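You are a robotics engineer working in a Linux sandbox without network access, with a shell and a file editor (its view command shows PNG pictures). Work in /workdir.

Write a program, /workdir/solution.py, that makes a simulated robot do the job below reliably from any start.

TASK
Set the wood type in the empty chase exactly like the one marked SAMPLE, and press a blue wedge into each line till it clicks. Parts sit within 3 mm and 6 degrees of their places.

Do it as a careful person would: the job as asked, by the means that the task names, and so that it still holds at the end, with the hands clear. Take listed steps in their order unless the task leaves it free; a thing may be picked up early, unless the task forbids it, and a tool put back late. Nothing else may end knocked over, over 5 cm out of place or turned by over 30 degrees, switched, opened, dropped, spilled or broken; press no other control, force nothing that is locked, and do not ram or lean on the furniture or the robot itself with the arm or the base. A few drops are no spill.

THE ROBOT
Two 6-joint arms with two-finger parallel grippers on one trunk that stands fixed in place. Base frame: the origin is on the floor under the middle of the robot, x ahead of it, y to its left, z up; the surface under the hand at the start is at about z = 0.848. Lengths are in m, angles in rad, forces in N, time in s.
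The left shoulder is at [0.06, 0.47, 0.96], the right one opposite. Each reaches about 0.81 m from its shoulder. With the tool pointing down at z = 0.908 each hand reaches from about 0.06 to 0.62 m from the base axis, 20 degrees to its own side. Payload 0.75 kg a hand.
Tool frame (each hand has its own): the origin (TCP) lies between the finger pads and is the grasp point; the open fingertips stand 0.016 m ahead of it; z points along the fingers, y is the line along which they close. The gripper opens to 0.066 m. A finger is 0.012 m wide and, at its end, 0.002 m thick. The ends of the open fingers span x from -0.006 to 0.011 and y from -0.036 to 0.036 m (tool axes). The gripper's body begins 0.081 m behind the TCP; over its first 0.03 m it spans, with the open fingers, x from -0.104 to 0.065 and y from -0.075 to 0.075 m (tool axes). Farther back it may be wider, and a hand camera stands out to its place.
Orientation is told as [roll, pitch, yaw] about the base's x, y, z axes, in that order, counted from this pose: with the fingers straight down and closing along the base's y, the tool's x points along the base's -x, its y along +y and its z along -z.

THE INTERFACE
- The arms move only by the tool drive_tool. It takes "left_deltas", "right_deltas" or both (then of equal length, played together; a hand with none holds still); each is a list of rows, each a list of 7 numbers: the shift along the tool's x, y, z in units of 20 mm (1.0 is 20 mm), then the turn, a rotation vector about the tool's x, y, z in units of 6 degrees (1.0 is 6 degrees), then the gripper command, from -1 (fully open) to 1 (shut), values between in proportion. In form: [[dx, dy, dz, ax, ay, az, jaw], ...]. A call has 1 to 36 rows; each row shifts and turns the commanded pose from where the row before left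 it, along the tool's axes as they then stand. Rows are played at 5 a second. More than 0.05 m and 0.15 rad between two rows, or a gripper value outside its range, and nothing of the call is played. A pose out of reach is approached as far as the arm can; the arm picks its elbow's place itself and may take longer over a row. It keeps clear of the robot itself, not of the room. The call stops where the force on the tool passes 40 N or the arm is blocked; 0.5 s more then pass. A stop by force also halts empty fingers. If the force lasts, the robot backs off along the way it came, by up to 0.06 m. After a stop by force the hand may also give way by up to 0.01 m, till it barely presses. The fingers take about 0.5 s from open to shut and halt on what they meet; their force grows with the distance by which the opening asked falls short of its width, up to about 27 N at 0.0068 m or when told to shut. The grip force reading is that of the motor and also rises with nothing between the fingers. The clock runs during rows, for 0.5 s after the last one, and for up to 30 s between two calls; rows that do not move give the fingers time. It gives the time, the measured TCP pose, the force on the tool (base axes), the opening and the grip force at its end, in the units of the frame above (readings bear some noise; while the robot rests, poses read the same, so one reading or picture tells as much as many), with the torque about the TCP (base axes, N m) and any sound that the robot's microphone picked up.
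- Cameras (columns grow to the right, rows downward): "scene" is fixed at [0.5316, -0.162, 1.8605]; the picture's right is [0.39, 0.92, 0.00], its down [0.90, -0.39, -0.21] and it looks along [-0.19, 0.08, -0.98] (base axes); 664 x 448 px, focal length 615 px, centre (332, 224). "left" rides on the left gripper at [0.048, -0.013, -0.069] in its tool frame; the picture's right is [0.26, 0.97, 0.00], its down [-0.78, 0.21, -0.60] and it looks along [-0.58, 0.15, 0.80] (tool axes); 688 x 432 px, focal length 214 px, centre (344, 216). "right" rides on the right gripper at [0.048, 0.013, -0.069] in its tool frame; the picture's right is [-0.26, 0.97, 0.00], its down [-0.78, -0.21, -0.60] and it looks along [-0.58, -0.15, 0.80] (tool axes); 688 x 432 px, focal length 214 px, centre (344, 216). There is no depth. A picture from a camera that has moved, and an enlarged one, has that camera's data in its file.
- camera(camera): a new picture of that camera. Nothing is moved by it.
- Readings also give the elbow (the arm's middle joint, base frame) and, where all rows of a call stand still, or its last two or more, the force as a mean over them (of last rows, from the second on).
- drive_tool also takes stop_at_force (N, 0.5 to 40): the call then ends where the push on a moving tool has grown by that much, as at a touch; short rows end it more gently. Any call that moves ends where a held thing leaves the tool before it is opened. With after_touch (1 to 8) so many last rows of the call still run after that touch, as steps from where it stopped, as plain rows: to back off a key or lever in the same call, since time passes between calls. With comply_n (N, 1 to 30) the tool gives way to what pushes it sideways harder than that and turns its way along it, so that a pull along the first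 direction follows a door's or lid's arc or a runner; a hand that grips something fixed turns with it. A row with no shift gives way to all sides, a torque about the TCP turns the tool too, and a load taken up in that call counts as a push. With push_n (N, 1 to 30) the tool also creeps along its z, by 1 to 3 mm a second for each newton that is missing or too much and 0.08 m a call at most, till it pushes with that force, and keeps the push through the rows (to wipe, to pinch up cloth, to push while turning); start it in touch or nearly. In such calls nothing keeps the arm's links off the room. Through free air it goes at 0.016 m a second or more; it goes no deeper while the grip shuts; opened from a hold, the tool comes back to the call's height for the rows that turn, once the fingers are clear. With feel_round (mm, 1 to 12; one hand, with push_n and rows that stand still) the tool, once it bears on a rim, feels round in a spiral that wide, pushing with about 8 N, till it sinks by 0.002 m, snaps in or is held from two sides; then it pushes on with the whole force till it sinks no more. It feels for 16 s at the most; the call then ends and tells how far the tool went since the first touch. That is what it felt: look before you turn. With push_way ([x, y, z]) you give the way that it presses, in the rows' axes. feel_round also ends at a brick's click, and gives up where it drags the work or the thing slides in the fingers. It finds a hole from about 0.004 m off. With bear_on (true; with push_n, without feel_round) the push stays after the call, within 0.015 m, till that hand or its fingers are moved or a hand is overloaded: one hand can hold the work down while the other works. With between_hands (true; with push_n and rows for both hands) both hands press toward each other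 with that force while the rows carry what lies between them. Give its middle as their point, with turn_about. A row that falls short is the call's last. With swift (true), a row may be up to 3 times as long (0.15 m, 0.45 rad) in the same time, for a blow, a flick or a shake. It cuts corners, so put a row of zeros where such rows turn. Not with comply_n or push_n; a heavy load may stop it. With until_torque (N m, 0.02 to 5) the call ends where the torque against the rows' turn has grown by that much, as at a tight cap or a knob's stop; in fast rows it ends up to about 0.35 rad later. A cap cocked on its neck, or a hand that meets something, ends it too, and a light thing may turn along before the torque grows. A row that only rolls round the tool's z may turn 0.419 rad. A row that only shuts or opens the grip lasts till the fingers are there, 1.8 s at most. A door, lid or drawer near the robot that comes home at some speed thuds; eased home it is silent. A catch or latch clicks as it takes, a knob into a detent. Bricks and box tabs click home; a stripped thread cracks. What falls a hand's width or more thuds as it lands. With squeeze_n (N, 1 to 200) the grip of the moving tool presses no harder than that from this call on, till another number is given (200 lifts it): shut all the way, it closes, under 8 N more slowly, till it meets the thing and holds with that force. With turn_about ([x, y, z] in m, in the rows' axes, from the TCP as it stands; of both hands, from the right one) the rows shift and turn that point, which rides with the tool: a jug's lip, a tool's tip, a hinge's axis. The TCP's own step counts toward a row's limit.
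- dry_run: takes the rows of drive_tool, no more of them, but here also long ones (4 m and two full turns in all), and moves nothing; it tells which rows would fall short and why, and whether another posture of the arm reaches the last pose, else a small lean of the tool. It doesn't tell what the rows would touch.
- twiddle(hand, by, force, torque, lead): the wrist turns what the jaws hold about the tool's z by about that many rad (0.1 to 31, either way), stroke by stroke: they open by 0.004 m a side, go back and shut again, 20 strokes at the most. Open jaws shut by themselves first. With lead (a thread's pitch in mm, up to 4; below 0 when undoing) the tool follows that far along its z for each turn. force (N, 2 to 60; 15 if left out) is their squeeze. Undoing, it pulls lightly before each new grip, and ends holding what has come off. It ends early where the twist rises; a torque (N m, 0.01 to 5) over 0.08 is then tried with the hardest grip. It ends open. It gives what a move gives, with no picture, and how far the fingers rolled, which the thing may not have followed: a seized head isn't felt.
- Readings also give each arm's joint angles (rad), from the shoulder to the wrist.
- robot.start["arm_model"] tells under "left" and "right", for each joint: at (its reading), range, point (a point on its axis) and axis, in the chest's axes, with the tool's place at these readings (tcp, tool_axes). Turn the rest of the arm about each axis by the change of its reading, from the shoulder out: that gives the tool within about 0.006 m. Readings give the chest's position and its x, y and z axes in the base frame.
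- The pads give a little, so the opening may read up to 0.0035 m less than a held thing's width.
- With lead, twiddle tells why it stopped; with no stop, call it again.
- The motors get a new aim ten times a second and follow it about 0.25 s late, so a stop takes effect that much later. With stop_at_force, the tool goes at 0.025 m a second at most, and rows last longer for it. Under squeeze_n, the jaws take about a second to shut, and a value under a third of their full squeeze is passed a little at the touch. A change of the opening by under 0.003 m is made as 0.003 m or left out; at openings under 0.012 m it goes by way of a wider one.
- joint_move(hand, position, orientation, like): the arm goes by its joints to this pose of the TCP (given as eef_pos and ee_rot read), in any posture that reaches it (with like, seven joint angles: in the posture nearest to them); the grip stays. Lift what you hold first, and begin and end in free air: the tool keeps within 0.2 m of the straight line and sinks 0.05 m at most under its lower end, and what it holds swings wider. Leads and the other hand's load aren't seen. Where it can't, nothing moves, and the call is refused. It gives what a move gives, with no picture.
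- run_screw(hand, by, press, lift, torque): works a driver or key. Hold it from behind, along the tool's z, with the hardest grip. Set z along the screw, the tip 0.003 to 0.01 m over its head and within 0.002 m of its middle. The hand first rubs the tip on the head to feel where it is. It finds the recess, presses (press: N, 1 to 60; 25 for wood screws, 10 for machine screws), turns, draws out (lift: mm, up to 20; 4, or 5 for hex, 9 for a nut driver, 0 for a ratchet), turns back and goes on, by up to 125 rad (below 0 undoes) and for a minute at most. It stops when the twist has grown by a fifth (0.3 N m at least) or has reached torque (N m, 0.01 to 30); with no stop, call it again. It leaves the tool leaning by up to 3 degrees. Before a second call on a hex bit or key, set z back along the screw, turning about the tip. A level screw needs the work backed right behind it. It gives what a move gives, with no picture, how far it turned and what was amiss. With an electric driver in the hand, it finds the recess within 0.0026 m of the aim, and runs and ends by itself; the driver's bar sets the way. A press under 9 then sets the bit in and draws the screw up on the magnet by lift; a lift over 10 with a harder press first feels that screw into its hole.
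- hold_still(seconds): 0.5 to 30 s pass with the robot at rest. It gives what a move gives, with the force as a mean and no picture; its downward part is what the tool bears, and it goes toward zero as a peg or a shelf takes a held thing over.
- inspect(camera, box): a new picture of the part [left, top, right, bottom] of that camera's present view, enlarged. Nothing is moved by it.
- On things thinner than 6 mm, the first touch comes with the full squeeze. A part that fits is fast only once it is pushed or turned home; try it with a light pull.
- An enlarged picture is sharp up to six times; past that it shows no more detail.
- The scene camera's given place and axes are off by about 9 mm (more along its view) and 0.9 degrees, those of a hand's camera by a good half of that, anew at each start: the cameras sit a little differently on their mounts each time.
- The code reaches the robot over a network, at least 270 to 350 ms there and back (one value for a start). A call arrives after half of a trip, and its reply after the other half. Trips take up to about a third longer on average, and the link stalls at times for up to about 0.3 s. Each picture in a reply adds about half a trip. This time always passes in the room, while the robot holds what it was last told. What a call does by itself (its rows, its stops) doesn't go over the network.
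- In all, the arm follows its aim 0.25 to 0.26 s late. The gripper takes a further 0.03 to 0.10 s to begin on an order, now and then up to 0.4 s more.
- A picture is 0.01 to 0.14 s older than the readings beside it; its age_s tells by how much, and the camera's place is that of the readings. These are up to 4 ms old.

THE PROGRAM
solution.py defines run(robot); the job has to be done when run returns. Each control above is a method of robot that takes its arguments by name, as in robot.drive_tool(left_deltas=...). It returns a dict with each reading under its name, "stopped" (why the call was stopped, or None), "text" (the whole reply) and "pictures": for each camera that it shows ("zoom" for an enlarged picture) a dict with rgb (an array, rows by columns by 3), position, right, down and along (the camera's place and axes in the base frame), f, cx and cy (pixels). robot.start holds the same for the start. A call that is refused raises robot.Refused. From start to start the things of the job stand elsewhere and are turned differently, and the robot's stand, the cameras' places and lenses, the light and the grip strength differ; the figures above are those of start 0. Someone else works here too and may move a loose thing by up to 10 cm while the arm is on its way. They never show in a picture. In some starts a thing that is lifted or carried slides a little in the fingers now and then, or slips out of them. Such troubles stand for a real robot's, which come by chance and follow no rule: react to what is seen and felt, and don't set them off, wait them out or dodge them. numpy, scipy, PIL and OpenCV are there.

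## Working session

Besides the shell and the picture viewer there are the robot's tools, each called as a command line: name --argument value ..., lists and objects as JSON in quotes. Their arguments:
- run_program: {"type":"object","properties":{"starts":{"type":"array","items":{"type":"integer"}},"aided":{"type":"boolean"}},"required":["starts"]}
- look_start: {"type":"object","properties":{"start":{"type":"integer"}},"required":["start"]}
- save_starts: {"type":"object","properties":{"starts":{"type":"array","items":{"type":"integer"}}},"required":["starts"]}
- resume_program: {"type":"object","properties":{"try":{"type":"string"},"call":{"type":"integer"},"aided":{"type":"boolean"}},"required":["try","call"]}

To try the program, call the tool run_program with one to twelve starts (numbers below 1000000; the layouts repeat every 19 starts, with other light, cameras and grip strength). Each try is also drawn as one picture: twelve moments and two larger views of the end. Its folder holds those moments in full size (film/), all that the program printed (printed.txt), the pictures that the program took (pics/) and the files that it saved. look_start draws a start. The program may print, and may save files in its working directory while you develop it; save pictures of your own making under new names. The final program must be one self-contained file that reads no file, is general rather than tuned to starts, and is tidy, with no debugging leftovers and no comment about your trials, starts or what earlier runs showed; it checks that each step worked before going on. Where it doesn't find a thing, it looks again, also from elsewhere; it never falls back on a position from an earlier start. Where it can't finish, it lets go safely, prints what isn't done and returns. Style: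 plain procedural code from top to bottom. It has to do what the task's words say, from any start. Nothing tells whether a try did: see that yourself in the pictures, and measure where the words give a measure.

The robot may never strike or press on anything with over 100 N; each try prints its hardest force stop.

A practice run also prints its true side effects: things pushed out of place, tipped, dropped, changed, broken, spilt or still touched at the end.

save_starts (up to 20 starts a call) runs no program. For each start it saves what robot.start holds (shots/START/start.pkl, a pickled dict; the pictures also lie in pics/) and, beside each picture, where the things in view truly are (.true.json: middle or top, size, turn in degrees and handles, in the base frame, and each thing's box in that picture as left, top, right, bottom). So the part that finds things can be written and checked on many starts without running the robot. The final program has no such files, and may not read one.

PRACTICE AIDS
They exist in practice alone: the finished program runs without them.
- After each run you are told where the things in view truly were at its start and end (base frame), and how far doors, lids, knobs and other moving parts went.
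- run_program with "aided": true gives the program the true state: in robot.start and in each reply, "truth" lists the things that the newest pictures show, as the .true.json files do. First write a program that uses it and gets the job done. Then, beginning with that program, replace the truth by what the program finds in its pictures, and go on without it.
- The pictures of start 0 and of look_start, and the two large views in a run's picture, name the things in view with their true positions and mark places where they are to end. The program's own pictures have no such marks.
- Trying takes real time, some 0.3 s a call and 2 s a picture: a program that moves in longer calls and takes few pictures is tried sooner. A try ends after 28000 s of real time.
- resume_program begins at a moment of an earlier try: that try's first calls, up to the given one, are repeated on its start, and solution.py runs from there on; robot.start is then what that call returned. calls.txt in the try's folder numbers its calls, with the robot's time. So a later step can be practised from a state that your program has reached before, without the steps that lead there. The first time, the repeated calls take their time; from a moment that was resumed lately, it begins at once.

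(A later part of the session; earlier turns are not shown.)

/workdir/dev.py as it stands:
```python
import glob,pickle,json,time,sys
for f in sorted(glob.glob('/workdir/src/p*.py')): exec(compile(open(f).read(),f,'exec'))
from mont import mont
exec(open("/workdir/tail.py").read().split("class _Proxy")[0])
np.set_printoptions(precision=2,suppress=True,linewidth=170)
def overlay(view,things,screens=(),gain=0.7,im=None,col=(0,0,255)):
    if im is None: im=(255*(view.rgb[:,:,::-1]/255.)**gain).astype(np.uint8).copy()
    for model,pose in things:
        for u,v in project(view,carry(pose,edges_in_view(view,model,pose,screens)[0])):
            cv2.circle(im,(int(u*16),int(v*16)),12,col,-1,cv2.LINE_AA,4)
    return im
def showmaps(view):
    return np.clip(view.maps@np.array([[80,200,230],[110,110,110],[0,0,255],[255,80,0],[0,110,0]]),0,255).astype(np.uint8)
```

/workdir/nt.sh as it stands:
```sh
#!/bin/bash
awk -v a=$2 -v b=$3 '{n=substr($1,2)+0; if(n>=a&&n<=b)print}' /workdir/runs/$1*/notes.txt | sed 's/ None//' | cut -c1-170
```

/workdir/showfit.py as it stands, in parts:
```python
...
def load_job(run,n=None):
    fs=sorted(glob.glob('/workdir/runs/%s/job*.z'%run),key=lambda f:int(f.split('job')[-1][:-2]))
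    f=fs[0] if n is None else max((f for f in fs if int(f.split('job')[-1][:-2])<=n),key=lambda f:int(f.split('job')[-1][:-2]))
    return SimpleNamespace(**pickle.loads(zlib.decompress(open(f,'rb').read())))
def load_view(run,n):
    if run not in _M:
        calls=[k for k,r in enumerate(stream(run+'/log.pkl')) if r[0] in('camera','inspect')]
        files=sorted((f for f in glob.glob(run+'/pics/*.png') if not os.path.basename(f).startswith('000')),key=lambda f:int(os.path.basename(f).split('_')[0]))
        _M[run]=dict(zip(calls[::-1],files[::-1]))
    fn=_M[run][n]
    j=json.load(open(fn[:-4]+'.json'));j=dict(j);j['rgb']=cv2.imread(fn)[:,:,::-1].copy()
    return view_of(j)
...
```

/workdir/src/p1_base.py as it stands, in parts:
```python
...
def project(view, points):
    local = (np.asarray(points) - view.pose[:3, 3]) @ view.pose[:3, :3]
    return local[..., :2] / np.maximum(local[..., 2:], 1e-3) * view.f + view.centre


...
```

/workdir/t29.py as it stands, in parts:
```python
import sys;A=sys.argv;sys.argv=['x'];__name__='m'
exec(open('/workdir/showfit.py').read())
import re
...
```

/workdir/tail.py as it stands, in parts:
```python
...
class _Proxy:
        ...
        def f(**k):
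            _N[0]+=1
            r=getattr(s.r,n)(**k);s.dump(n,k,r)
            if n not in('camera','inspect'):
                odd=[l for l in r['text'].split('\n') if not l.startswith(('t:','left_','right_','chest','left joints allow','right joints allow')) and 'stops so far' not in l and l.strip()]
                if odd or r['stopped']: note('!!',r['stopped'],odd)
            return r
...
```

run_program --starts '[3,9,12,17]'

```text
start 3: the program ran to its end; ended at 3309 s after 1727 calls; force stops 0; side effects: none; picture: runs/026_start3/film.png
truly, at the start (base frame, m): empty type chase middle [0.421, -0.158, 0.855], turned -84.0 degrees; letter c block middle [0.585, 0.127, 0.862], turned -97.0 degrees; letter r block middle [0.474, 0.14, 0.862], turned -97.0 degrees; letter a block middle [0.598, 0.234, 0.862], turned -97.0 degrees; letter f block middle [0.53, 0.134, 0.862], turned -97.0 degrees; letter t block middle [0.487, 0.248, 0.862], turned -97.0 degrees; diamond ornament block middle [0.523, 0.08, 0.862], turned -97.0 degrees; letter f block middle [0.412, 0.093, 0.862], turned -97.0 degrees; letter a block middle [0.592, 0.181, 0.862], turned -97.0 degrees; letter i block middle [0.461, 0.033, 0.862], turned -97.0 degrees; letter r block middle [0.542, 0.241, 0.862], turned -97.0 degrees; diamond ornament block middle [0.48, 0.194, 0.862], turned -97.0 degrees; letter t block middle [0.517, 0.026, 0.862], turned -97.0 degrees; letter o block middle [0.572, 0.02, 0.862], turned -97.0 degrees; letter d block middle [0.406, 0.04, 0.862], turned -97.0 degrees; letter a block middle [0.425, 0.201, 0.862], turned -97.0 degrees
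truly, at the end (base frame, m): empty type chase middle [0.419, -0.159, 0.855], turned -83.0 degrees; letter c block middle [0.478, -0.214, 0.863], turned -83.0 degrees; letter r block middle [0.416, -0.134, 0.863], turned -83.0 degrees; letter a block middle [0.471, -0.157, 0.863], turned -83.0 degrees; letter f block middle [0.424, -0.204, 0.863], turned -83.0 degrees; letter t block middle [0.465, -0.107, 0.863], turned -83.0 degrees; diamond ornament block middle [0.426, -0.225, 0.863], turned -83.0 degrees; letter f block middle [0.468, -0.13, 0.863], turned -83.0 degrees; letter a block middle [0.365, -0.147, 0.863], turned -83.0 degrees; letter i block middle [0.418, -0.155, 0.863], turned -83.0 degrees; letter r block middle [0.474, -0.187, 0.863], turned -83.0 degrees; diamond ornament block middle [0.413, -0.11, 0.863], turned -83.0 degrees; letter t block middle [0.374, -0.228, 0.863], turned -83.0 degrees; letter o block middle [0.371, -0.202, 0.863], turned -83.0 degrees; letter d block middle [0.368, -0.176, 0.863], turned -83.0 degrees; letter a block middle [0.421, -0.177, 0.863], turned -83.0 degrees
Setback: INJECT read
Setback: INJECT read
Setback: the two chases are not in sight
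Setback: something lies where a part was to be put
Setback: something lies where a part was to be put
Setback: something lies where a part was to be put
Setback: something lies where a part was to be put
Setback: something lies where a part was to be put
Setback: something lies where a part was to be put
Setback: something lies where a part was to be put
Setback: a pose is out of reach
Setback: the next part is out of sight or out of reach
Setback: the next part is out of sight or out of reach
Setback: the hand did not get to its place
Setback: the hand did not get to its place
Setback: the hand did not get to its place
Setback: the hand did not get to its place
Setback: the hand did not get to its place
Setback: the hand did not get to its place
Setback: the hand did not get to its place
Setback: the hand did not get to its place
Setback: something lies where a part was to be put
Setback: the hand did not get to its place
Setback: the hand did not get to its place
Setback: the hand did not get to its place
Setback: the hand did not get to its place
Setback: the hand did not get to its place
Setback: the hand did not get to its place
Setback: INJECT no click
Setback: INJECT no click
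Setback: INJECT no click
Setback: INJECT no click
Setback: the hand did not get to its place
Line 1 is set and locked.
Line 2 is set and locked.
Line 3 is set and locked.

start 9: the program ran to its end; ended at 2637 s after 1511 calls; force stops 0; side effects: none; picture: runs/026_start9/film.png
truly, at the start (base frame, m): empty type chase middle [0.455, -0.119, 0.856], turned -103.0 degrees; letter c block middle [0.553, 0.174, 0.863], turned -93.0 degrees; letter r block middle [0.442, 0.18, 0.863], turned -93.0 degrees; letter a block middle [0.559, 0.282, 0.863], turned -93.0 degrees; letter f block middle [0.498, 0.177, 0.863], turned -93.0 degrees; letter t block middle [0.447, 0.288, 0.863], turned -93.0 degrees; diamond ornament block middle [0.495, 0.123, 0.863], turned -93.0 degrees; letter f block middle [0.383, 0.129, 0.863], turned -93.0 degrees; letter a block middle [0.556, 0.228, 0.863], turned -93.0 degrees; letter i block middle [0.436, 0.072, 0.863], turned -93.0 degrees; letter r block middle [0.503, 0.285, 0.863], turned -93.0 degrees; diamond ornament block middle [0.444, 0.234, 0.863], turned -93.0 degrees; letter t block middle [0.492, 0.069, 0.863], turned -93.0 degrees; letter o block middle [0.548, 0.066, 0.863], turned -93.0 degrees; letter d block middle [0.38, 0.075, 0.863], turned -93.0 degrees; letter a block middle [0.388, 0.237, 0.863], turned -93.0 degrees
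truly, at the end (base frame, m): empty type chase middle [0.457, -0.119, 0.856], turned -103.0 degrees; letter c block middle [0.494, -0.191, 0.864], turned -103.0 degrees; letter r block middle [0.463, -0.095, 0.864], turned -103.0 degrees; letter a block middle [0.507, -0.134, 0.864], turned -103.0 degrees; letter f block middle [0.513, -0.108, 0.864], turned -103.0 degrees; letter t block middle [0.392, -0.169, 0.864], turned -103.0 degrees; diamond ornament block middle [0.469, -0.071, 0.864], turned -103.0 degrees; letter f block middle [0.447, -0.163, 0.864], turned -103.0 degrees; letter a block middle [0.453, -0.136, 0.864], turned -103.0 degrees; letter i block middle [0.458, -0.115, 0.864], turned -103.0 degrees; letter r block middle [0.5, -0.164, 0.864], turned -103.0 degrees; diamond ornament block middle [0.443, -0.183, 0.864], turned -103.0 degrees; letter t block middle [0.518, -0.085, 0.864], turned -103.0 degrees; letter o block middle [0.398, -0.144, 0.864], turned -103.0 degrees; letter d block middle [0.404, -0.118, 0.864], turned -103.0 degrees; letter a block middle [0.411, -0.09, 0.864], turned -103.0 degrees
Setback: INJECT read
Setback: the tray is not in sight
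Setback: the two chases are not in sight
Setback: something lies where a part was to be put
Setback: something lies where a part was to be put
Setback: something lies where a part was to be put
Setback: something lies where a part was to be put
Setback: the next part is out of sight or out of reach
Setback: the next part is out of sight or out of reach
Setback: a part slipped out of the fingers
Setback: INJECT no click
Setback: INJECT no click
Setback: INJECT no click
Setback: a wedge did not click
Line 1 is set and locked.
Line 2 is set and locked.
Line 3 is set and locked.

start 12: the program ran to its end; ended at 3810 s after 1859 calls; force stops 0; side effects: none; picture: runs/026_start12/film.png
truly, at the start (base frame, m): empty type chase middle [0.426, -0.096, 0.863], turned -99.0 degrees; letter c block middle [0.536, 0.171, 0.871], turned -94.0 degrees; letter r block middle [0.424, 0.178, 0.871], turned -94.0 degrees; letter a block middle [0.543, 0.279, 0.871], turned -94.0 degrees; letter f block middle [0.48, 0.175, 0.871], turned -94.0 degrees; letter t block middle [0.431, 0.286, 0.871], turned -94.0 degrees; diamond ornament block middle [0.477, 0.121, 0.871], turned -94.0 degrees; letter f block middle [0.365, 0.128, 0.871], turned -94.0 degrees; letter a block middle [0.539, 0.225, 0.871], turned -94.0 degrees; letter i block middle [0.417, 0.07, 0.871], turned -94.0 degrees; letter r block middle [0.487, 0.282, 0.871], turned -94.0 degrees; diamond ornament block middle [0.428, 0.232, 0.871], turned -94.0 degrees; letter t block middle [0.473, 0.067, 0.871], turned -94.0 degrees; letter o block middle [0.529, 0.063, 0.871], turned -94.0 degrees; letter d block middle [0.361, 0.074, 0.871], turned -94.0 degrees; letter a block middle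 [0.372, 0.236, 0.871], turned -94.0 degrees
truly, at the end (base frame, m): empty type chase middle [0.424, -0.097, 0.863], turned -99.0 degrees; letter c block middle [0.465, -0.167, 0.872], turned -99.0 degrees; letter r block middle [0.47, -0.139, 0.872], turned -99.0 degrees; letter a block middle [0.475, -0.109, 0.872], turned -99.0 degrees; letter f block middle [0.479, -0.083, 0.872], turned -99.0 degrees; letter t block middle [0.484, -0.06, 0.872], turned -99.0 degrees; diamond ornament block middle [0.413, -0.162, 0.872], turned -99.0 degrees; letter f block middle [0.417, -0.141, 0.872], turned -99.0 degrees; letter a block middle [0.376, -0.071, 0.872], turned -100.0 degrees; letter i block middle [0.426, -0.093, 0.876], turned 81.0 degrees; letter r block middle [0.428, -0.072, 0.872], turned -99.0 degrees; diamond ornament block middle [0.433, -0.048, 0.872], turned -99.0 degrees; letter t block middle [0.363, -0.151, 0.872], turned -100.0 degrees; letter o block middle [0.367, -0.125, 0.872], turned -100.0 degrees; letter d block middle [0.372, -0.099, 0.872], turned -100.0 degrees; letter a block middle [0.421, -0.115, 0.872], turned -99.0 degrees
Setback: INJECT read
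Setback: INJECT read
Setback: the two chases are not in sight
Setback: something lies where a part was to be put
Setback: something lies where a part was to be put
Setback: something lies where a part was to be put
Setback: something lies where a part was to be put
Setback: something lies where a part was to be put
Setback: something lies where a part was to be put
Setback: something lies where a part was to be put
Setback: something lies where a part was to be put
Setback: a pose is out of reach
Setback: a thing is not where it was last seen
Setback: a thing is not where it was last seen
Setback: something lies where a part was to be put
Setback: the hand did not get to its place
Setback: the hand did not get to its place
Setback: the hand did not get to its place
Setback: the hand did not get to its place
Setback: the hand did not get to its place
Setback: the hand did not get to its place
Setback: the next part is out of sight or out of reach
Setback: the next part is out of sight or out of reach
Setback: the hand did not get to its place
Setback: INJECT no click
Setback: INJECT no click
Setback: INJECT no click
Setback: the hand did not get to its place
Setback: the hand did not get to its place
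Setback: the next part is out of sight or out of reach
Line 1 is set and locked.
Line 2 is set and locked.
Line 3 is set and locked.

start 17: the program ran to its end; ended at 1567 s after 964 calls; force stops 2, the hardest at 40 N; side effects: none; picture: runs/026_start17/film.png
truly, at the start (base frame, m): empty type chase middle [0.418, -0.202, 0.866], turned -88.0 degrees; letter c block middle [0.478, 0.088, 0.874], turned -89.0 degrees; letter r block middle [0.366, 0.086, 0.874], turned -89.0 degrees; letter a block middle [0.476, 0.196, 0.874], turned -89.0 degrees; letter f block middle [0.422, 0.087, 0.874], turned -89.0 degrees; letter t block middle [0.364, 0.194, 0.874], turned -89.0 degrees; diamond ornament block middle [0.423, 0.033, 0.874], turned -89.0 degrees; letter f block middle [0.311, 0.031, 0.874], turned -89.0 degrees; letter a block middle [0.477, 0.142, 0.874], turned -89.0 degrees; letter i block middle [0.368, -0.022, 0.874], turned -89.0 degrees; letter r block middle [0.42, 0.195, 0.874], turned -89.0 degrees; diamond ornament block middle [0.365, 0.14, 0.874], turned -89.0 degrees; letter t block middle [0.424, -0.021, 0.874], turned -89.0 degrees; letter o block middle [0.48, -0.02, 0.874], turned -89.0 degrees; letter d block middle [0.312, -0.023, 0.874], turned -89.0 degrees; letter a block middle [0.309, 0.139, 0.874], turned -89.0 degrees
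truly, at the end (base frame, m): empty type chase middle [0.418, -0.202, 0.866], turned -87.0 degrees; letter c block middle [0.473, -0.262, 0.875], turned -87.0 degrees; letter r block middle [0.417, -0.178, 0.875], turned -87.0 degrees; letter a block middle [0.419, -0.221, 0.875], turned -87.0 degrees; letter f block middle [0.42, -0.248, 0.875], turned -87.0 degrees; letter t block middle [0.369, -0.269, 0.875], turned -87.0 degrees; diamond ornament block middle [0.421, -0.269, 0.875], turned -87.0 degrees; letter f block middle [0.469, -0.177, 0.875], turned -87.0 degrees; letter a block middle [0.47, -0.204, 0.875], turned -87.0 degrees; letter i block middle [0.418, -0.199, 0.875], turned -87.0 degrees; letter r block middle [0.471, -0.234, 0.875], turned -87.0 degrees; diamond ornament block middle [0.416, -0.154, 0.875], turned -87.0 degrees; letter t block middle [0.468, -0.154, 0.875], turned -87.0 degrees; letter o block middle [0.368, -0.243, 0.875], turned -87.0 degrees; letter d block middle [0.366, -0.216, 0.875], turned -87.0 degrees; letter a block middle [0.365, -0.187, 0.875], turned -87.0 degrees
Setback: INJECT read
Setback: the two chases are not in sight
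Setback: the two chases are not in sight
Setback: something lies where a part was to be put
Setback: something lies where a part was to be put
Setback: something lies where a part was to be put
Setback: something lies where a part was to be put
Setback: the next part is out of sight or out of reach
Setback: the next part is out of sight or out of reach
Setback: INJECT no click
Setback: INJECT no click
Setback: INJECT no click
Setback: INJECT no click
Setback: stopped in row 3 (right hand): the force on the tool passed its limit at 40 N (the readings are from after the stop); the commanded pose is now the measured one
Setback: stopped in row 2 (right hand): the force on the tool passed its limit at 40 N (the readings are from after the stop); the commanded pose is now the measured one
Line 1 is set and locked.
Line 2 is set and locked.
Line 3 is set and locked.
```

```bash
cd /workdir && grep -nE "STEP (left|right) 1[34]\.|INJECT f" runs/026_start12/notes.txt | cut -c1-170; n=$(grep -E "STEP (left|right) 1[34]\..*True" runs/026_start12/notes.txt | tail -1| cut -d' ' -f1 | tr -d '#'); ./nt.sh 026_start12 $n $((n+50)) | grep -v "check" | cut -c1-170; grep -E "(check|UNSOUND).*\] 1[34]\." runs/026_start12/notes.txt | awk '{print $1,$2,$3,$4,$NF}' | tr '\n' ';'
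```

```text
1118:#1336 INJECT found by hand
1119:#1337 STEP left 13.68 [425.3 71.7] [436.5 243.0] cost 5.06 tilt [35.0 -34.4] False [-1.0 -0.0 0.0] [-0.4 0.0 0.9]
1145:#1363 STEP left 13.68 [412.2 182.9] [375.1 175.7] cost 5.62 tilt [35.0 -34.4] False [1.0 0.0 -0.0] [0.4 0.0 0.9]
1171:#1386 STEP left 13.68 [481.2 173.3] [365.7 58.2] cost -1.35 tilt [28.6 28.6] False [-0.0 0.0 1.0] [0.0 0.0 1.0]
1196:#1408 STEP right 13.68 [364.0 57.7] [428.1 -107.6] cost 0.53 tilt [15.0 15.0] True [0.0 0.0 1.0] [0.0 -0.0 1.0]
#1408 identify 13.68 [364.0 57.7 847.3] -137.63 [0.0 0.0 1.0] [98.2 98.2] True True
#1408 survey 6 missing 0
#1408 STEP right 13.68 [364.0 57.7] [428.1 -107.6] cost 0.53 tilt [15.0 15.0] True [0.0 0.0 1.0] [0.0 -0.0 1.0]
#1411 sight right 13.68 blur 2.26 [0.6 -0.2 -0.7 -1.1 -37.7 2.4] 0.99
#1416 at grasp [0.1 0.9 0.9 1.0 -4.3 1.0]
#1417 shut 28.80 30.00 27.10
#1419 held right 13.68 [-4.3 -0.0 6.8 0.7 60.1 -2.4] 0.95
#1422 sight right 179.10 blur 2.18 [-0.5 -0.3 -0.3 4.4 1.9 -1.6] 1.00
#1423 held right 13.68 [-0.0 -0.0 0.0 0.7 1.2 -2.3] 0.90
#1427 seat [7.2 0.8 3.5 6.5 3.5 -4.0] (-10.20 -9.60 -0.50)
#1428 seat [-0.5 1.7 3.3 2.5 8.6 -4.6] (7.50 5.70 13.20)
#1429 seat [-0.2 1.2 2.8 4.5 13.5 -2.9] (5.50 6.20 15.00)
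#1435 chase [427.4 -111.6 843.3] -99.76 1.00
#1436 survey 5 missing 0
#1436 STEP left 29.25 [493.6 261.7] [365.7 58.2] cost -1.96 tilt [28.6 28.6] False [0.0 0.0 1.0] [0.0 0.0 1.0]
#1438 sight left 29.25 blur 2.21 [-2.0 0.2 1.2 5.2 -5.3 5.6] 0.99
#1443 at grasp [1.4 0.1 0.9 -0.9 10.0 -1.9]
#1444 shut 28.80 30.00 27.00
#1446 held left 29.25 [-0.3 -0.0 -2.7 1.7 -1.7 -5.6] 0.95
#1448 held left 29.25 [0.1 -0.0 0.1 1.1 20.3 -5.4] 0.91
#1450 put -2.00 [-3.4 0.6 1.0 -1.6 19.6 0.9] (0.60 -1.30 3.80)
#1451 put 2.00 [-3.1 1.4 0.6 6.4 13.7 2.0] (2.40 -1.30 9.60)
#1456 chase [427.4 -111.6 843.3] -99.75 1.00
#1458 identify 29.25 [369.4 59.2 847.3] -138.14 [0.0 0.0 1.0] [99.7 99.7] True True
#1458 survey 5 missing 0
#1458 STEP right 29.25 [369.4 59.2] [431.6 -86.6] cost 0.07 tilt [20.0 20.0] True [0.0 0.0 1.0] [0.0 -0.0 1.0]
#1435 check [-2.5 -0.8 0.90;#1456 check [-2.5 -0.8 0.90;#1480 check [0.0 -0.8 0.84;#1506 check [0.0 -0.8 0.84;#1533 check [0.0 -0.8 0.84;#1542 check [0.0 -0.8 0.84;#1569 check [0.0 -0.8 0.84;#1591 check [-0.0 -0.8 0.84;#1611 check [0.0 -0.8 0.84;#1636 check [-0.0 -0.8 0.84;#1639 check [0.0 -0.8 0.84;#1642 check [-0.0 -0.8 0.84;#1645 check [0.0 -0.8 0.84;#1666 check [0.0 -0.8 0.84;#1679 check [-0.0 -0.8 0.84;#1690 check [0.0 -0.8 0.84;#1716 UNSOUND [-0.6 -0.8 0.83;#1748 check [-0.6 -0.8 0.83;#1859 check [-0.6 -0.8 0.83;
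```

View /workdir/runs/026_start12/film.png

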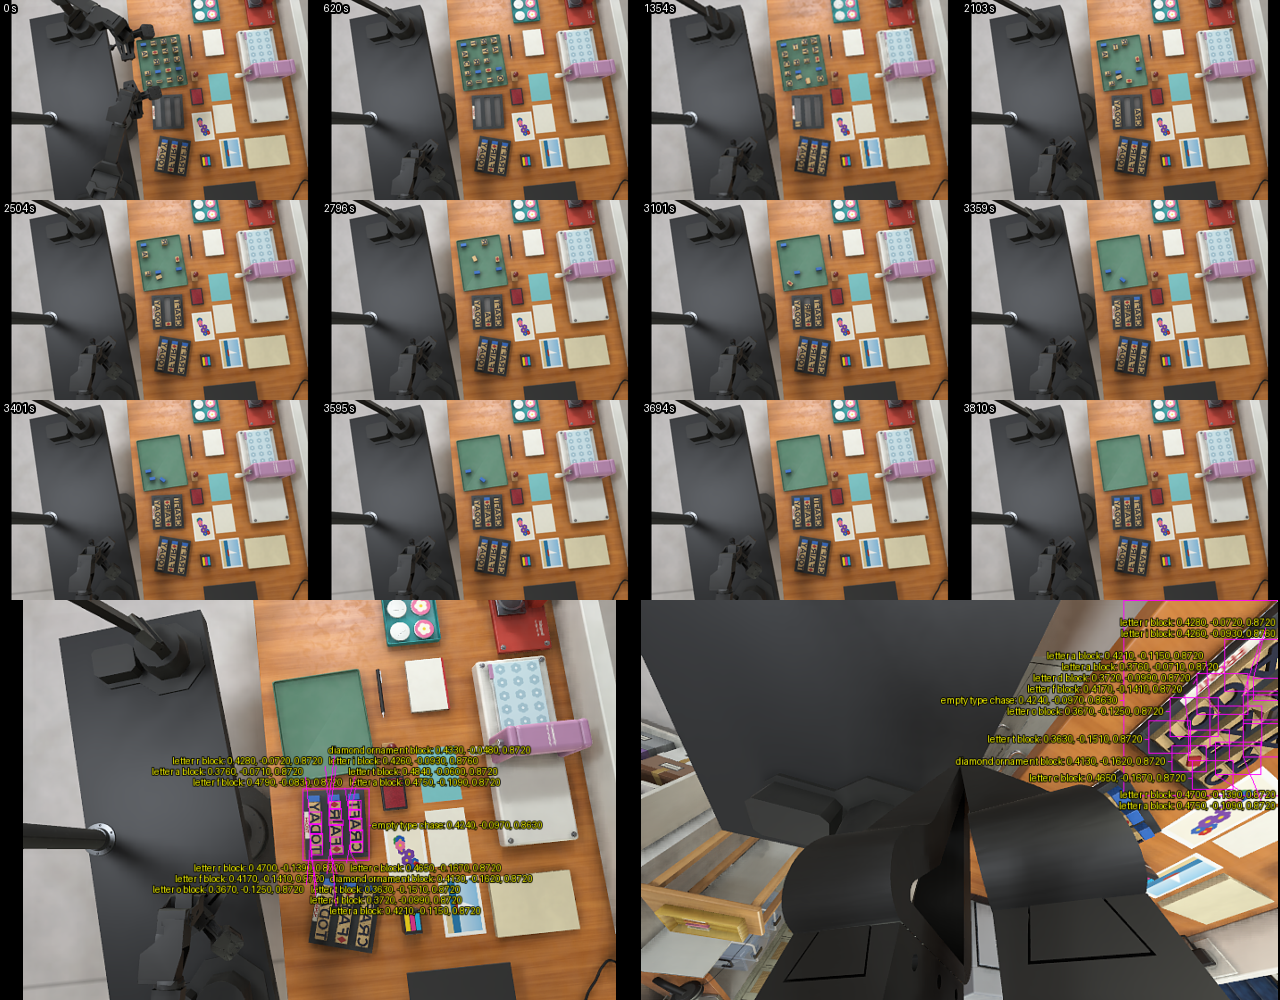

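```bash
cd /workdir && ./nt.sh 026_start12 1458 1480 | grep -v check | cut -c1-150; cat > t30.py <<'E'
import sys;A=sys.argv;sys.argv=['x'];__name__='m'
exec(open('/workdir/showfit.py').read())
run='/workdir/runs/'+A[1];ims=[]
for a in A[2:]:
    n=int(a.rstrip('z'));v=load_view(run,n);im=overlay(v,[])
    if a.endswith('z'):
        job=load_job(A[1],n+1);c=project(v,job.chase[:3,3]+[0,0,.02]);im=cv2.getRectSubPix(im,(230,144),tuple(map(float,c)))
    im=cv2.resize(im,(688,432),interpolation=cv2.INTER_CUBIC);cv2.putText(im,a,(5,22),0,0.8,(255,255,0),2);ims.append(im)
cv2.imwrite('v/f.png',np.vstack([np.hstack(ims[i:i+2]) for i in range(0,len(ims),2)]))
E
python3 t30.py 026_start12 1423 1435z $(grep -E "^#14[67].* sight right 179" runs/026_start12/notes.txt | head -1 | cut -d' ' -f1 | tr -d '#') 1859z
```

```text
#1458 identify 29.25 [369.4 59.2 847.3] -138.14 [0.0 0.0 1.0] [99.7 99.7] True True
#1458 survey 5 missing 0
#1458 STEP right 29.25 [369.4 59.2] [431.6 -86.6] cost 0.07 tilt [20.0 20.0] True [0.0 0.0 1.0] [0.0 -0.0 1.0]
#1461 sight right 29.25 blur 2.18 [-0.2 0.2 0.9 -2.1 -5.4 0.7] 0.97
#1463 at grasp [1.1 0.1 -0.1 -3.3 -1.0 1.0]
#1464 shut 28.80 30.00 26.70
#1466 held right 29.25 [-0.7 0.0 1.1 -0.1 3.3 1.3] 0.93
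#1469 sight right 179.10 blur 2.15 [-0.2 0.0 -0.3 2.9 3.4 -0.8] 0.99
#1470 held right 29.25 [-0.9 -0.3 0.7 -0.4 29.8 0.9] 0.94
#1474 seat [8.3 0.1 2.5 4.9 -3.2 -4.7] (-9.80 -9.60 -0.90)
#1475 seat [-1.8 0.2 -2.1 2.7 7.9 0.1] (8.60 8.40 8.90)
#1480 chase [427.4 -111.6 843.3] -99.76 1.00
#1480 doubt 13.68 0.84 0.76
#1480 doubt 13.68 0.84 0.76
```

View /workdir/v/f.png

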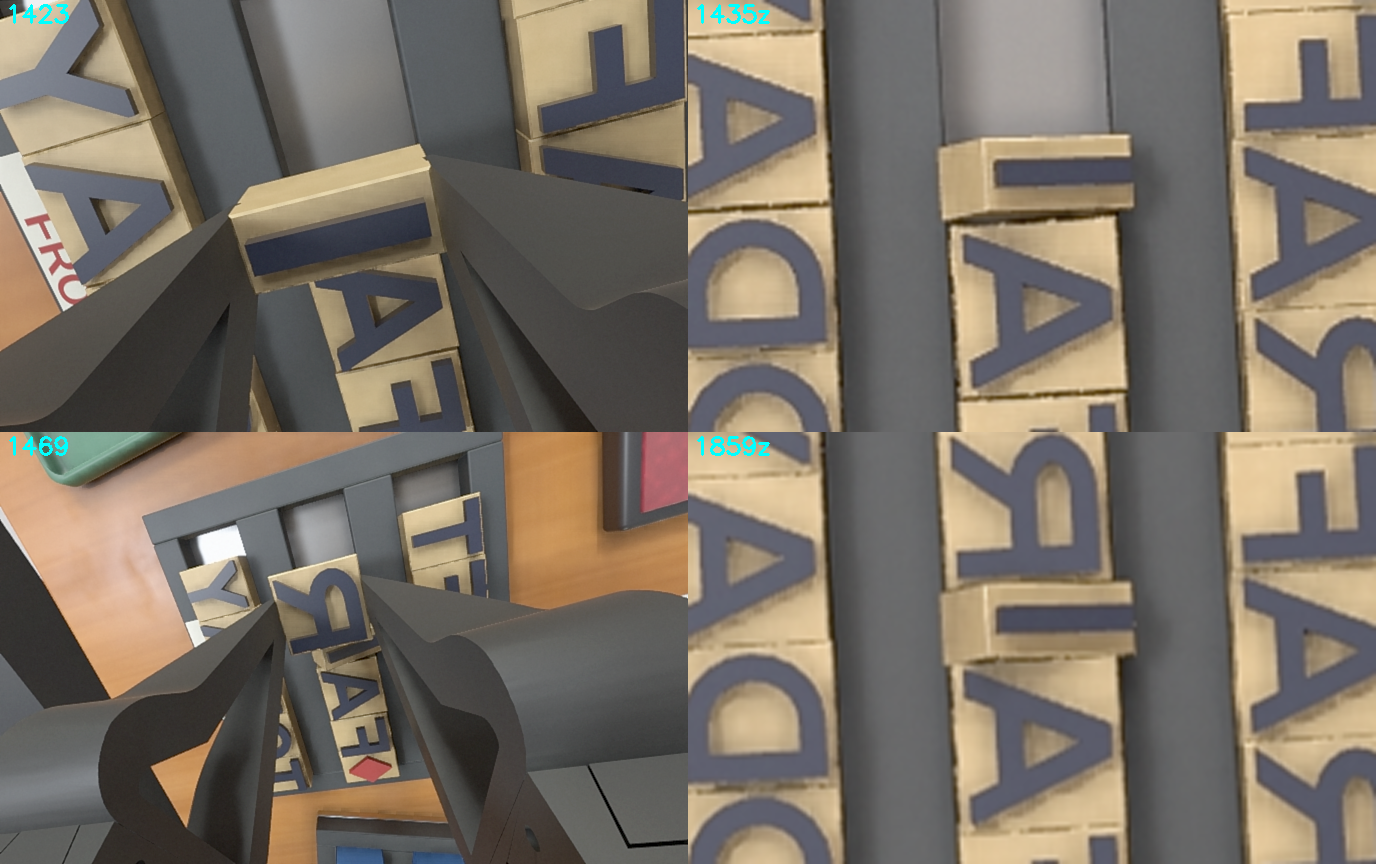

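```bash
cd /workdir && grep -B9 -m3 "SETBACK something" runs/026_start17/notes.txt | grep -v check | cut -c1-190; echo; grep -B7 -m2 "SETBACK the hand did" runs/026_start3/notes.txt | grep -v check | cut -c1-190; echo; grep -B8 -A6 -m2 "SETBACK a pose" runs/026_start3/notes.txt | grep -v check | cut -c1-250; echo;  grep -B8 -A22 -m2 "SETBACK a part slipped" runs/026_start9/notes.txt | grep -v check | cut -c1-190
```

```text
#76 survey 18 missing 1
#76 STEP left 27.28 [480.4 77.3] [371.9 -28.0] cost -1.52 tilt [28.6 28.6] False [-0.0 -0.0 1.0] [0.0 0.0 1.0]
#78 rough left 27.28 blur 16.17 [-9.1 -4.2 25.7 -26.0 -44.6 -6.3] 1.00
#80 sight left 27.28 blur 3.74 [-0.1 1.0 -0.9 -18.6 -4.9 7.6] 0.99
#82 at grasp [-0.0 -0.5 0.2 -2.8 -0.0 -3.9]
#83 shut 29.10 30.00 33.00
#85 held left 27.28 [0.0 -0.0 -3.9 -2.5 20.2 -2.3] 0.98
#87 held left 27.28 [-0.0 -0.0 0.1 -1.0 4.3 -2.3] 0.97
#89 put -2.00 [8.6 1.8 20.8 11.0 -44.0 18.3] (7.60 -9.80 19.00)
#89 SETBACK something lies where a part was to be put
#92 chase [419.1 -211.1 845.1] -88.37 1.00
#94 identify 13.63 [369.9 -31.2 849.1] -89.19 [0.0 -0.0 1.0] [99.2 99.2] True True
#95 identify 16.00 [480.0 76.0 849.1] -0.00 [0.0 0.0 1.0] [38.5 38.5] True True
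#96 identify 13.63 [468.0 54.0 849.1] -90.00 [0.0 0.0 1.0] [36.5 36.5] True True
#97 identify 13.63 [472.6 109.5 882.0] 105.96 [0.3 1.0 0.2] [67.4 90.2] False True
#98 identify 13.63 [369.9 -31.2 849.1] -89.21 [0.0 -0.0 1.0] [99.3 99.3] True True
#98 survey 17 missing 1
#100 held left 27.28 [0.1 0.1 -0.2 0.3 -4.7 -1.3] 0.96
#102 put -2.00 [8.9 0.8 21.2 13.2 -39.3 7.6] (1.70 -6.50 18.10)
#102 SETBACK something lies where a part was to be put
--
#130 identify 13.63 [370.1 -31.2 849.1] -89.28 [-0.0 -0.0 1.0] [99.0 99.0] True True
#130 survey 18 missing 1
#130 STEP left 27.28 [478.5 71.6] [371.9 -28.0] cost -0.58 tilt [28.6 28.6] False [0.0 0.0 1.0] [0.0 0.0 1.0]
#133 sight left 27.28 blur 4.69 [-1.3 9.1 -9.9 23.8 45.2 29.7] 0.99
#136 at grasp [0.7 0.3 0.7 -1.7 1.1 3.5]
#137 shut 29.10 30.00 33.00
#139 held left 27.28 [2.0 -0.2 -4.3 -3.6 31.3 16.5] 0.90
#142 held left 27.28 [-0.3 0.1 0.6 -2.5 -6.3 14.5] 0.91
#144 put -2.00 [5.5 2.0 23.9 16.0 -41.0 8.5] (-4.50 4.30 20.80)
#144 SETBACK something lies where a part was to be put

#644 survey 15 missing 0
#644 STEP left 29.59 [546.4 243.7] [469.6 35.2] cost -1.34 tilt [28.6 28.6] False [-0.0 -0.0 1.0] [0.0 0.0 1.0]
#646 sight left 29.59 blur 2.16 [0.2 0.7 -0.8 -52.3 -9.6 -3.0] 0.97
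#649 SETBACK the hand did not get to its place
--
#653 doubt 24.35 0.71 0.70
#654 identify 24.35 [493.4 246.9 834.3] -90.25 [-0.0 0.0 1.0] [98.8 98.8] True True
#654 survey 15 missing 0
#654 STEP left 29.59 [419.0 139.5] [469.6 35.2] cost -1.34 tilt [28.6 28.6] False [0.0 -0.0 1.0] [0.0 0.0 1.0]
#656 sight left 29.59 blur 2.14 [-0.3 -0.6 1.2 6.3 -5.7 -5.2] 0.91
#659 SETBACK the hand did not get to its place

#549 shut 29.00 30.00 30.20
#551 held left 31.99 [0.3 0.8 -5.4 3.7 39.0 -20.0] 0.97
#553 held left 31.99 [0.2 0.7 -0.4 4.8 0.9 -19.5] 0.95
#555 put -2.00 [3.8 3.4 17.3 24.0 -22.4 -4.1] (4.20 -1.10 15.60)
#556 put 2.00 [3.1 4.0 11.4 21.5 -20.3 -0.7] (0.90 0.80 13.40)
#557 put 6.00 [3.0 4.1 4.8 19.9 -18.3 5.2] (6.00 -4.70 12.10)
#558 put 10.00 [3.8 4.2 3.7 19.9 -22.3 9.1] (1.40 0.70 12.90)
#559 !! None (left hand out of reach, approached as far as the arm can: row 1 (row 1: the arm can't take that pose from this posture; short by 0.0 m and 0.052 rad))
#559 SETBACK a pose is out of reach
#562 chase [425.1 -155.1 830.3] -84.05 0.94
#564 identify 26.43 [602.7 224.9 854.3] -97.11 [0.0 -0.0 1.0] [71.6 71.6] True False
#565 identify 13.35 [430.0 204.0 834.3] -97.00 [0.0 0.0 1.0] [41.6 41.6] True True
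#566 identify 13.35 [480.0 144.0 834.3] -97.00 [0.0 0.0 1.0] [40.8 40.8] True True

#1196 doubt 16.00 0.88 0.39
#1197 identify 16.00 [382.2 61.6 835.7] -93.38 [0.0 -0.0 1.0] [99.6 99.6] True True
#1197 survey 3 missing 0
#1197 STEP left 16.00 [556.0 108.9] [440.9 58.5] cost -1.67 tilt [28.6 28.6] False [0.0 0.0 1.0] [0.0 0.0 1.0]
#1199 sight left 16.00 blur 2.12 [1.0 -2.5 1.2 0.7 0.4 -7.0] 1.00
#1201 at grasp [-0.5 -0.6 0.1 1.5 -0.7 -2.6]
#1202 shut 31.40 30.00 27.70
#1203 !! stopped in row 5 (left hand): the held thing left the tool; the commanded pose is now the measured one (stopped in row 5 (left hand): the held thing left the tool; the commanded pos
#1203 SETBACK a part slipped out of the fingers
#1206 chase [462.3 -124.5 831.7] -103.29 0.99
#1208 identify 16.00 [560.9 109.9 843.7] -31.62 [-1.0 0.0 0.0] [89.1 100.8] True True
#1208 survey 3 missing 0
#1208 STEP left 16.00 [560.9 109.9] [436.2 136.7] cost 18.97 tilt [28.6 28.6] False [-1.0 0.0 0.0] [-1.0 0.0 0.0]
#1211 astray left 16.00 blur 2.37 [0.3 0.8 -1.2 -0.2 5.8 -18.4] 0.98
#1214 at grasp [0.7 0.6 -1.7 -3.4 5.0 5.1]
```

```bash
cd /workdir && n=$(grep "INJECT no click" runs/026_start17/notes.txt | tail -1 | cut -d' ' -f1 | tr -d '#'); ./nt.sh 026_start17 $n 964 | grep -vE "check|chase|survey|at grasp|shut" | cut -c1-130 | head -75
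```

```text
#808 SETBACK INJECT no click
#812 identify 16.00 [469.3 -141.6 851.1] -88.55 [-0.0 0.0 1.0] [100.9 100.9] True True
#812 STEP right 16.00 [469.3 -141.6] [314.0 11.6] cost 0.98 tilt [10.0 10.0] False [-0.0 0.0 1.0] [0.0 0.0 1.0]
#814 astray right 16.00 blur 2.09 [0.6 -0.2 -0.8 -3.7 -16.0 3.6] 1.00
#819 held right 16.00 [0.4 0.3 -0.3 0.6 13.8 0.8] 0.97
#821 held right 16.00 [0.0 0.0 -0.1 1.1 -2.4 1.0] 1.00
#823 put -2.00 [0.5 0.2 1.1 -2.0 -1.9 -1.1] (3.50 4.00 5.30)
#824 put 2.00 [0.4 0.7 1.0 0.9 -1.0 -0.6] (1.50 1.20 6.10)
#831 identify 16.00 [334.7 -19.4 849.1] -45.30 [-0.0 0.0 1.0] [99.6 99.6] True True
#831 STEP right 16.00 [433.9 -28.6] [468.6 -142.5] cost 0.44 tilt [15.0 15.0] True [-0.0 0.0 1.0] [-0.0 0.0 1.0]
#833 sight right 16.00 blur 2.31 [0.1 -0.1 -0.9 -0.3 0.0 0.7] 1.00
#839 held right 16.00 [-0.4 -0.4 0.2 1.6 52.7 -2.8] 0.96
#841 sight right 179.10 blur 2.17 [0.3 -0.0 0.1 -4.9 3.3 -1.6] 0.95
#842 held right 16.00 [-0.1 -0.8 0.1 2.1 1.4 -2.1] 0.97
#847 seat [-0.2 1.5 2.0 6.3 -2.5 -3.3] (-15.10 -9.90 -1.70)
#848 seat [0.4 0.9 -0.1 5.4 2.6 -3.0] (3.10 2.30 5.70)
#856 sight right 179.10 blur 2.10 [-0.3 0.3 0.1 -3.5 2.5 1.0] 0.98
#859 press 0 [0.9 0.3 1.3] (-0.50 -0.20 5.60)
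#860 press 2 [-0.2 -0.5 1.0] (-8.60 -5.80 6.70)
#861 press 4 [0.3 -1.6 0.4] (-5.20 -6.00 11.00)
#862 press 6 [0.3 -1.7 0.1] (3.10 -0.30 15.20)
#863 press 8 [0.4 -1.8 -0.0] (3.90 0.10 18.90)
#864 press 10 [0.7 -1.7 -0.3] (10.90 4.10 22.80)
#865 press 12 [0.7 -1.8 -0.4] (7.50 2.50 24.20)
#866 press 14 [0.8 -1.5 -0.5] (3.60 0.60 28.30)
#867 !! (heard: snap)
#867 press 16 [0.8 -0.7 -0.7] (7.80 3.60 28.20)
#872 STEP right 16.00 [334.7 -19.4] [416.5 -144.6] cost 0.00 tilt [15.0 15.0] True [-0.0 0.0 1.0] [-0.0 0.0 1.0]
#874 sight right 16.00 blur 2.56 [-1.2 1.2 1.7 3.6 6.4 1.9] 0.97
#879 held right 16.00 [-1.1 -0.7 1.6 1.1 51.0 1.2] 0.98
#881 sight right 179.10 blur 2.17 [0.5 -0.6 -0.2 6.0 -1.5 -0.8] 0.97
#882 held right 16.00 [0.0 -0.9 0.0 1.7 1.5 1.7] 0.98
#887 seat [-0.7 0.7 2.4 8.3 2.8 -0.6] (-12.20 -8.50 -1.60)
#888 seat [0.5 0.5 -0.3 5.5 8.0 0.2] (2.20 3.10 4.80)
#896 sight right 179.10 blur 3.79 [-0.8 -0.1 -4.1 -12.6 25.8 -0.1] 1.00
#899 press 0 [1.5 0.8 1.4] (10.30 13.40 13.80)
#900 !! (heard: snap)
#900 press 2 [0.9 -0.2 0.4] (-7.70 -6.30 9.90)
#905 STEP right 16.00 [481.0 23.5] [364.4 -146.6] cost 0.92 tilt [30.0 30.0] True [0.0 0.0 1.0] [0.0 0.0 1.0]
#907 sight right 16.00 blur 2.35 [0.3 0.7 0.3 -22.6 0.1 2.9] 1.00
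#912 held right 16.00 [1.0 0.5 -1.2 -0.5 1.2 -1.3] 1.00
#914 sight right 179.10 blur 2.25 [0.8 -0.1 0.7 2.9 -3.4 2.6] 1.00
#915 held right 16.00 [-0.0 0.5 0.0 -0.2 1.5 -1.8] 0.99
#920 seat [0.5 0.2 2.5 4.9 0.4 -3.6] (-10.10 -5.10 -0.50)
#921 seat [1.0 -0.0 1.0 6.5 4.5 1.6] (3.20 2.80 8.10)
#929 sight right 179.10 blur 2.51 [-0.8 0.6 -0.7 -1.8 3.8 1.0] 1.00
#932 press 0 [0.8 1.9 1.3] (4.70 8.50 12.00)
#933 press 2 [0.9 2.7 0.7] (7.50 12.30 14.50)
#934 press 4 [0.9 2.9 0.5] (6.00 10.60 16.40)
#935 press 6 [0.6 2.9 0.3] (1.20 5.70 17.20)
#936 press 8 [0.3 3.1 -0.0] (8.40 14.50 24.20)
#937 press 10 [0.4 3.1 -0.1] (1.50 5.60 24.60)
#938 press 12 [0.3 2.8 -0.1] (0.50 3.00 23.80)
#939 press 14 [0.3 2.8 -0.1] (3.30 6.40 25.20)
#940 press 16 [0.3 3.0 -0.2] (4.00 10.80 33.20)
#941 !! stopped in row 3 (right hand): the force on the tool passed its limit at 40 N (the readings are from after the stop); the 
#941 SETBACK stopped in row 3 (right hand): the force on the tool passed its limit at 40 N (t
#947 sight right 179.10 blur 2.15 [-0.2 -0.1 -0.5 -2.2 1.2 1.6] 1.00
#951 press 0 [1.8 1.4 1.2] (9.80 13.60 14.70)
#952 press 2 [1.8 1.5 1.1] (2.40 5.10 13.90)
#953 press 4 [1.7 1.6 1.1] (5.80 8.30 17.40)
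#954 press 6 [1.1 1.7 0.7] (-1.10 2.60 17.70)
#955 press 8 [1.1 1.7 0.6] (8.30 13.20 26.30)
#956 press 10 [1.1 1.7 0.6] (2.10 6.90 25.60)
#957 press 12 [1.1 1.8 0.5] (3.70 8.20 29.10)
#958 press 14 [1.1 1.8 0.5] (3.60 8.30 32.50)
#959 !! stopped in row 2 (right hand): the force on the tool passed its limit at 40 N (the readings are from after the stop); the 
#959 SETBACK stopped in row 2 (right hand): the force on the tool passed its limit at 40 N (t
#963 DONE
#964 cpu 232.81
```

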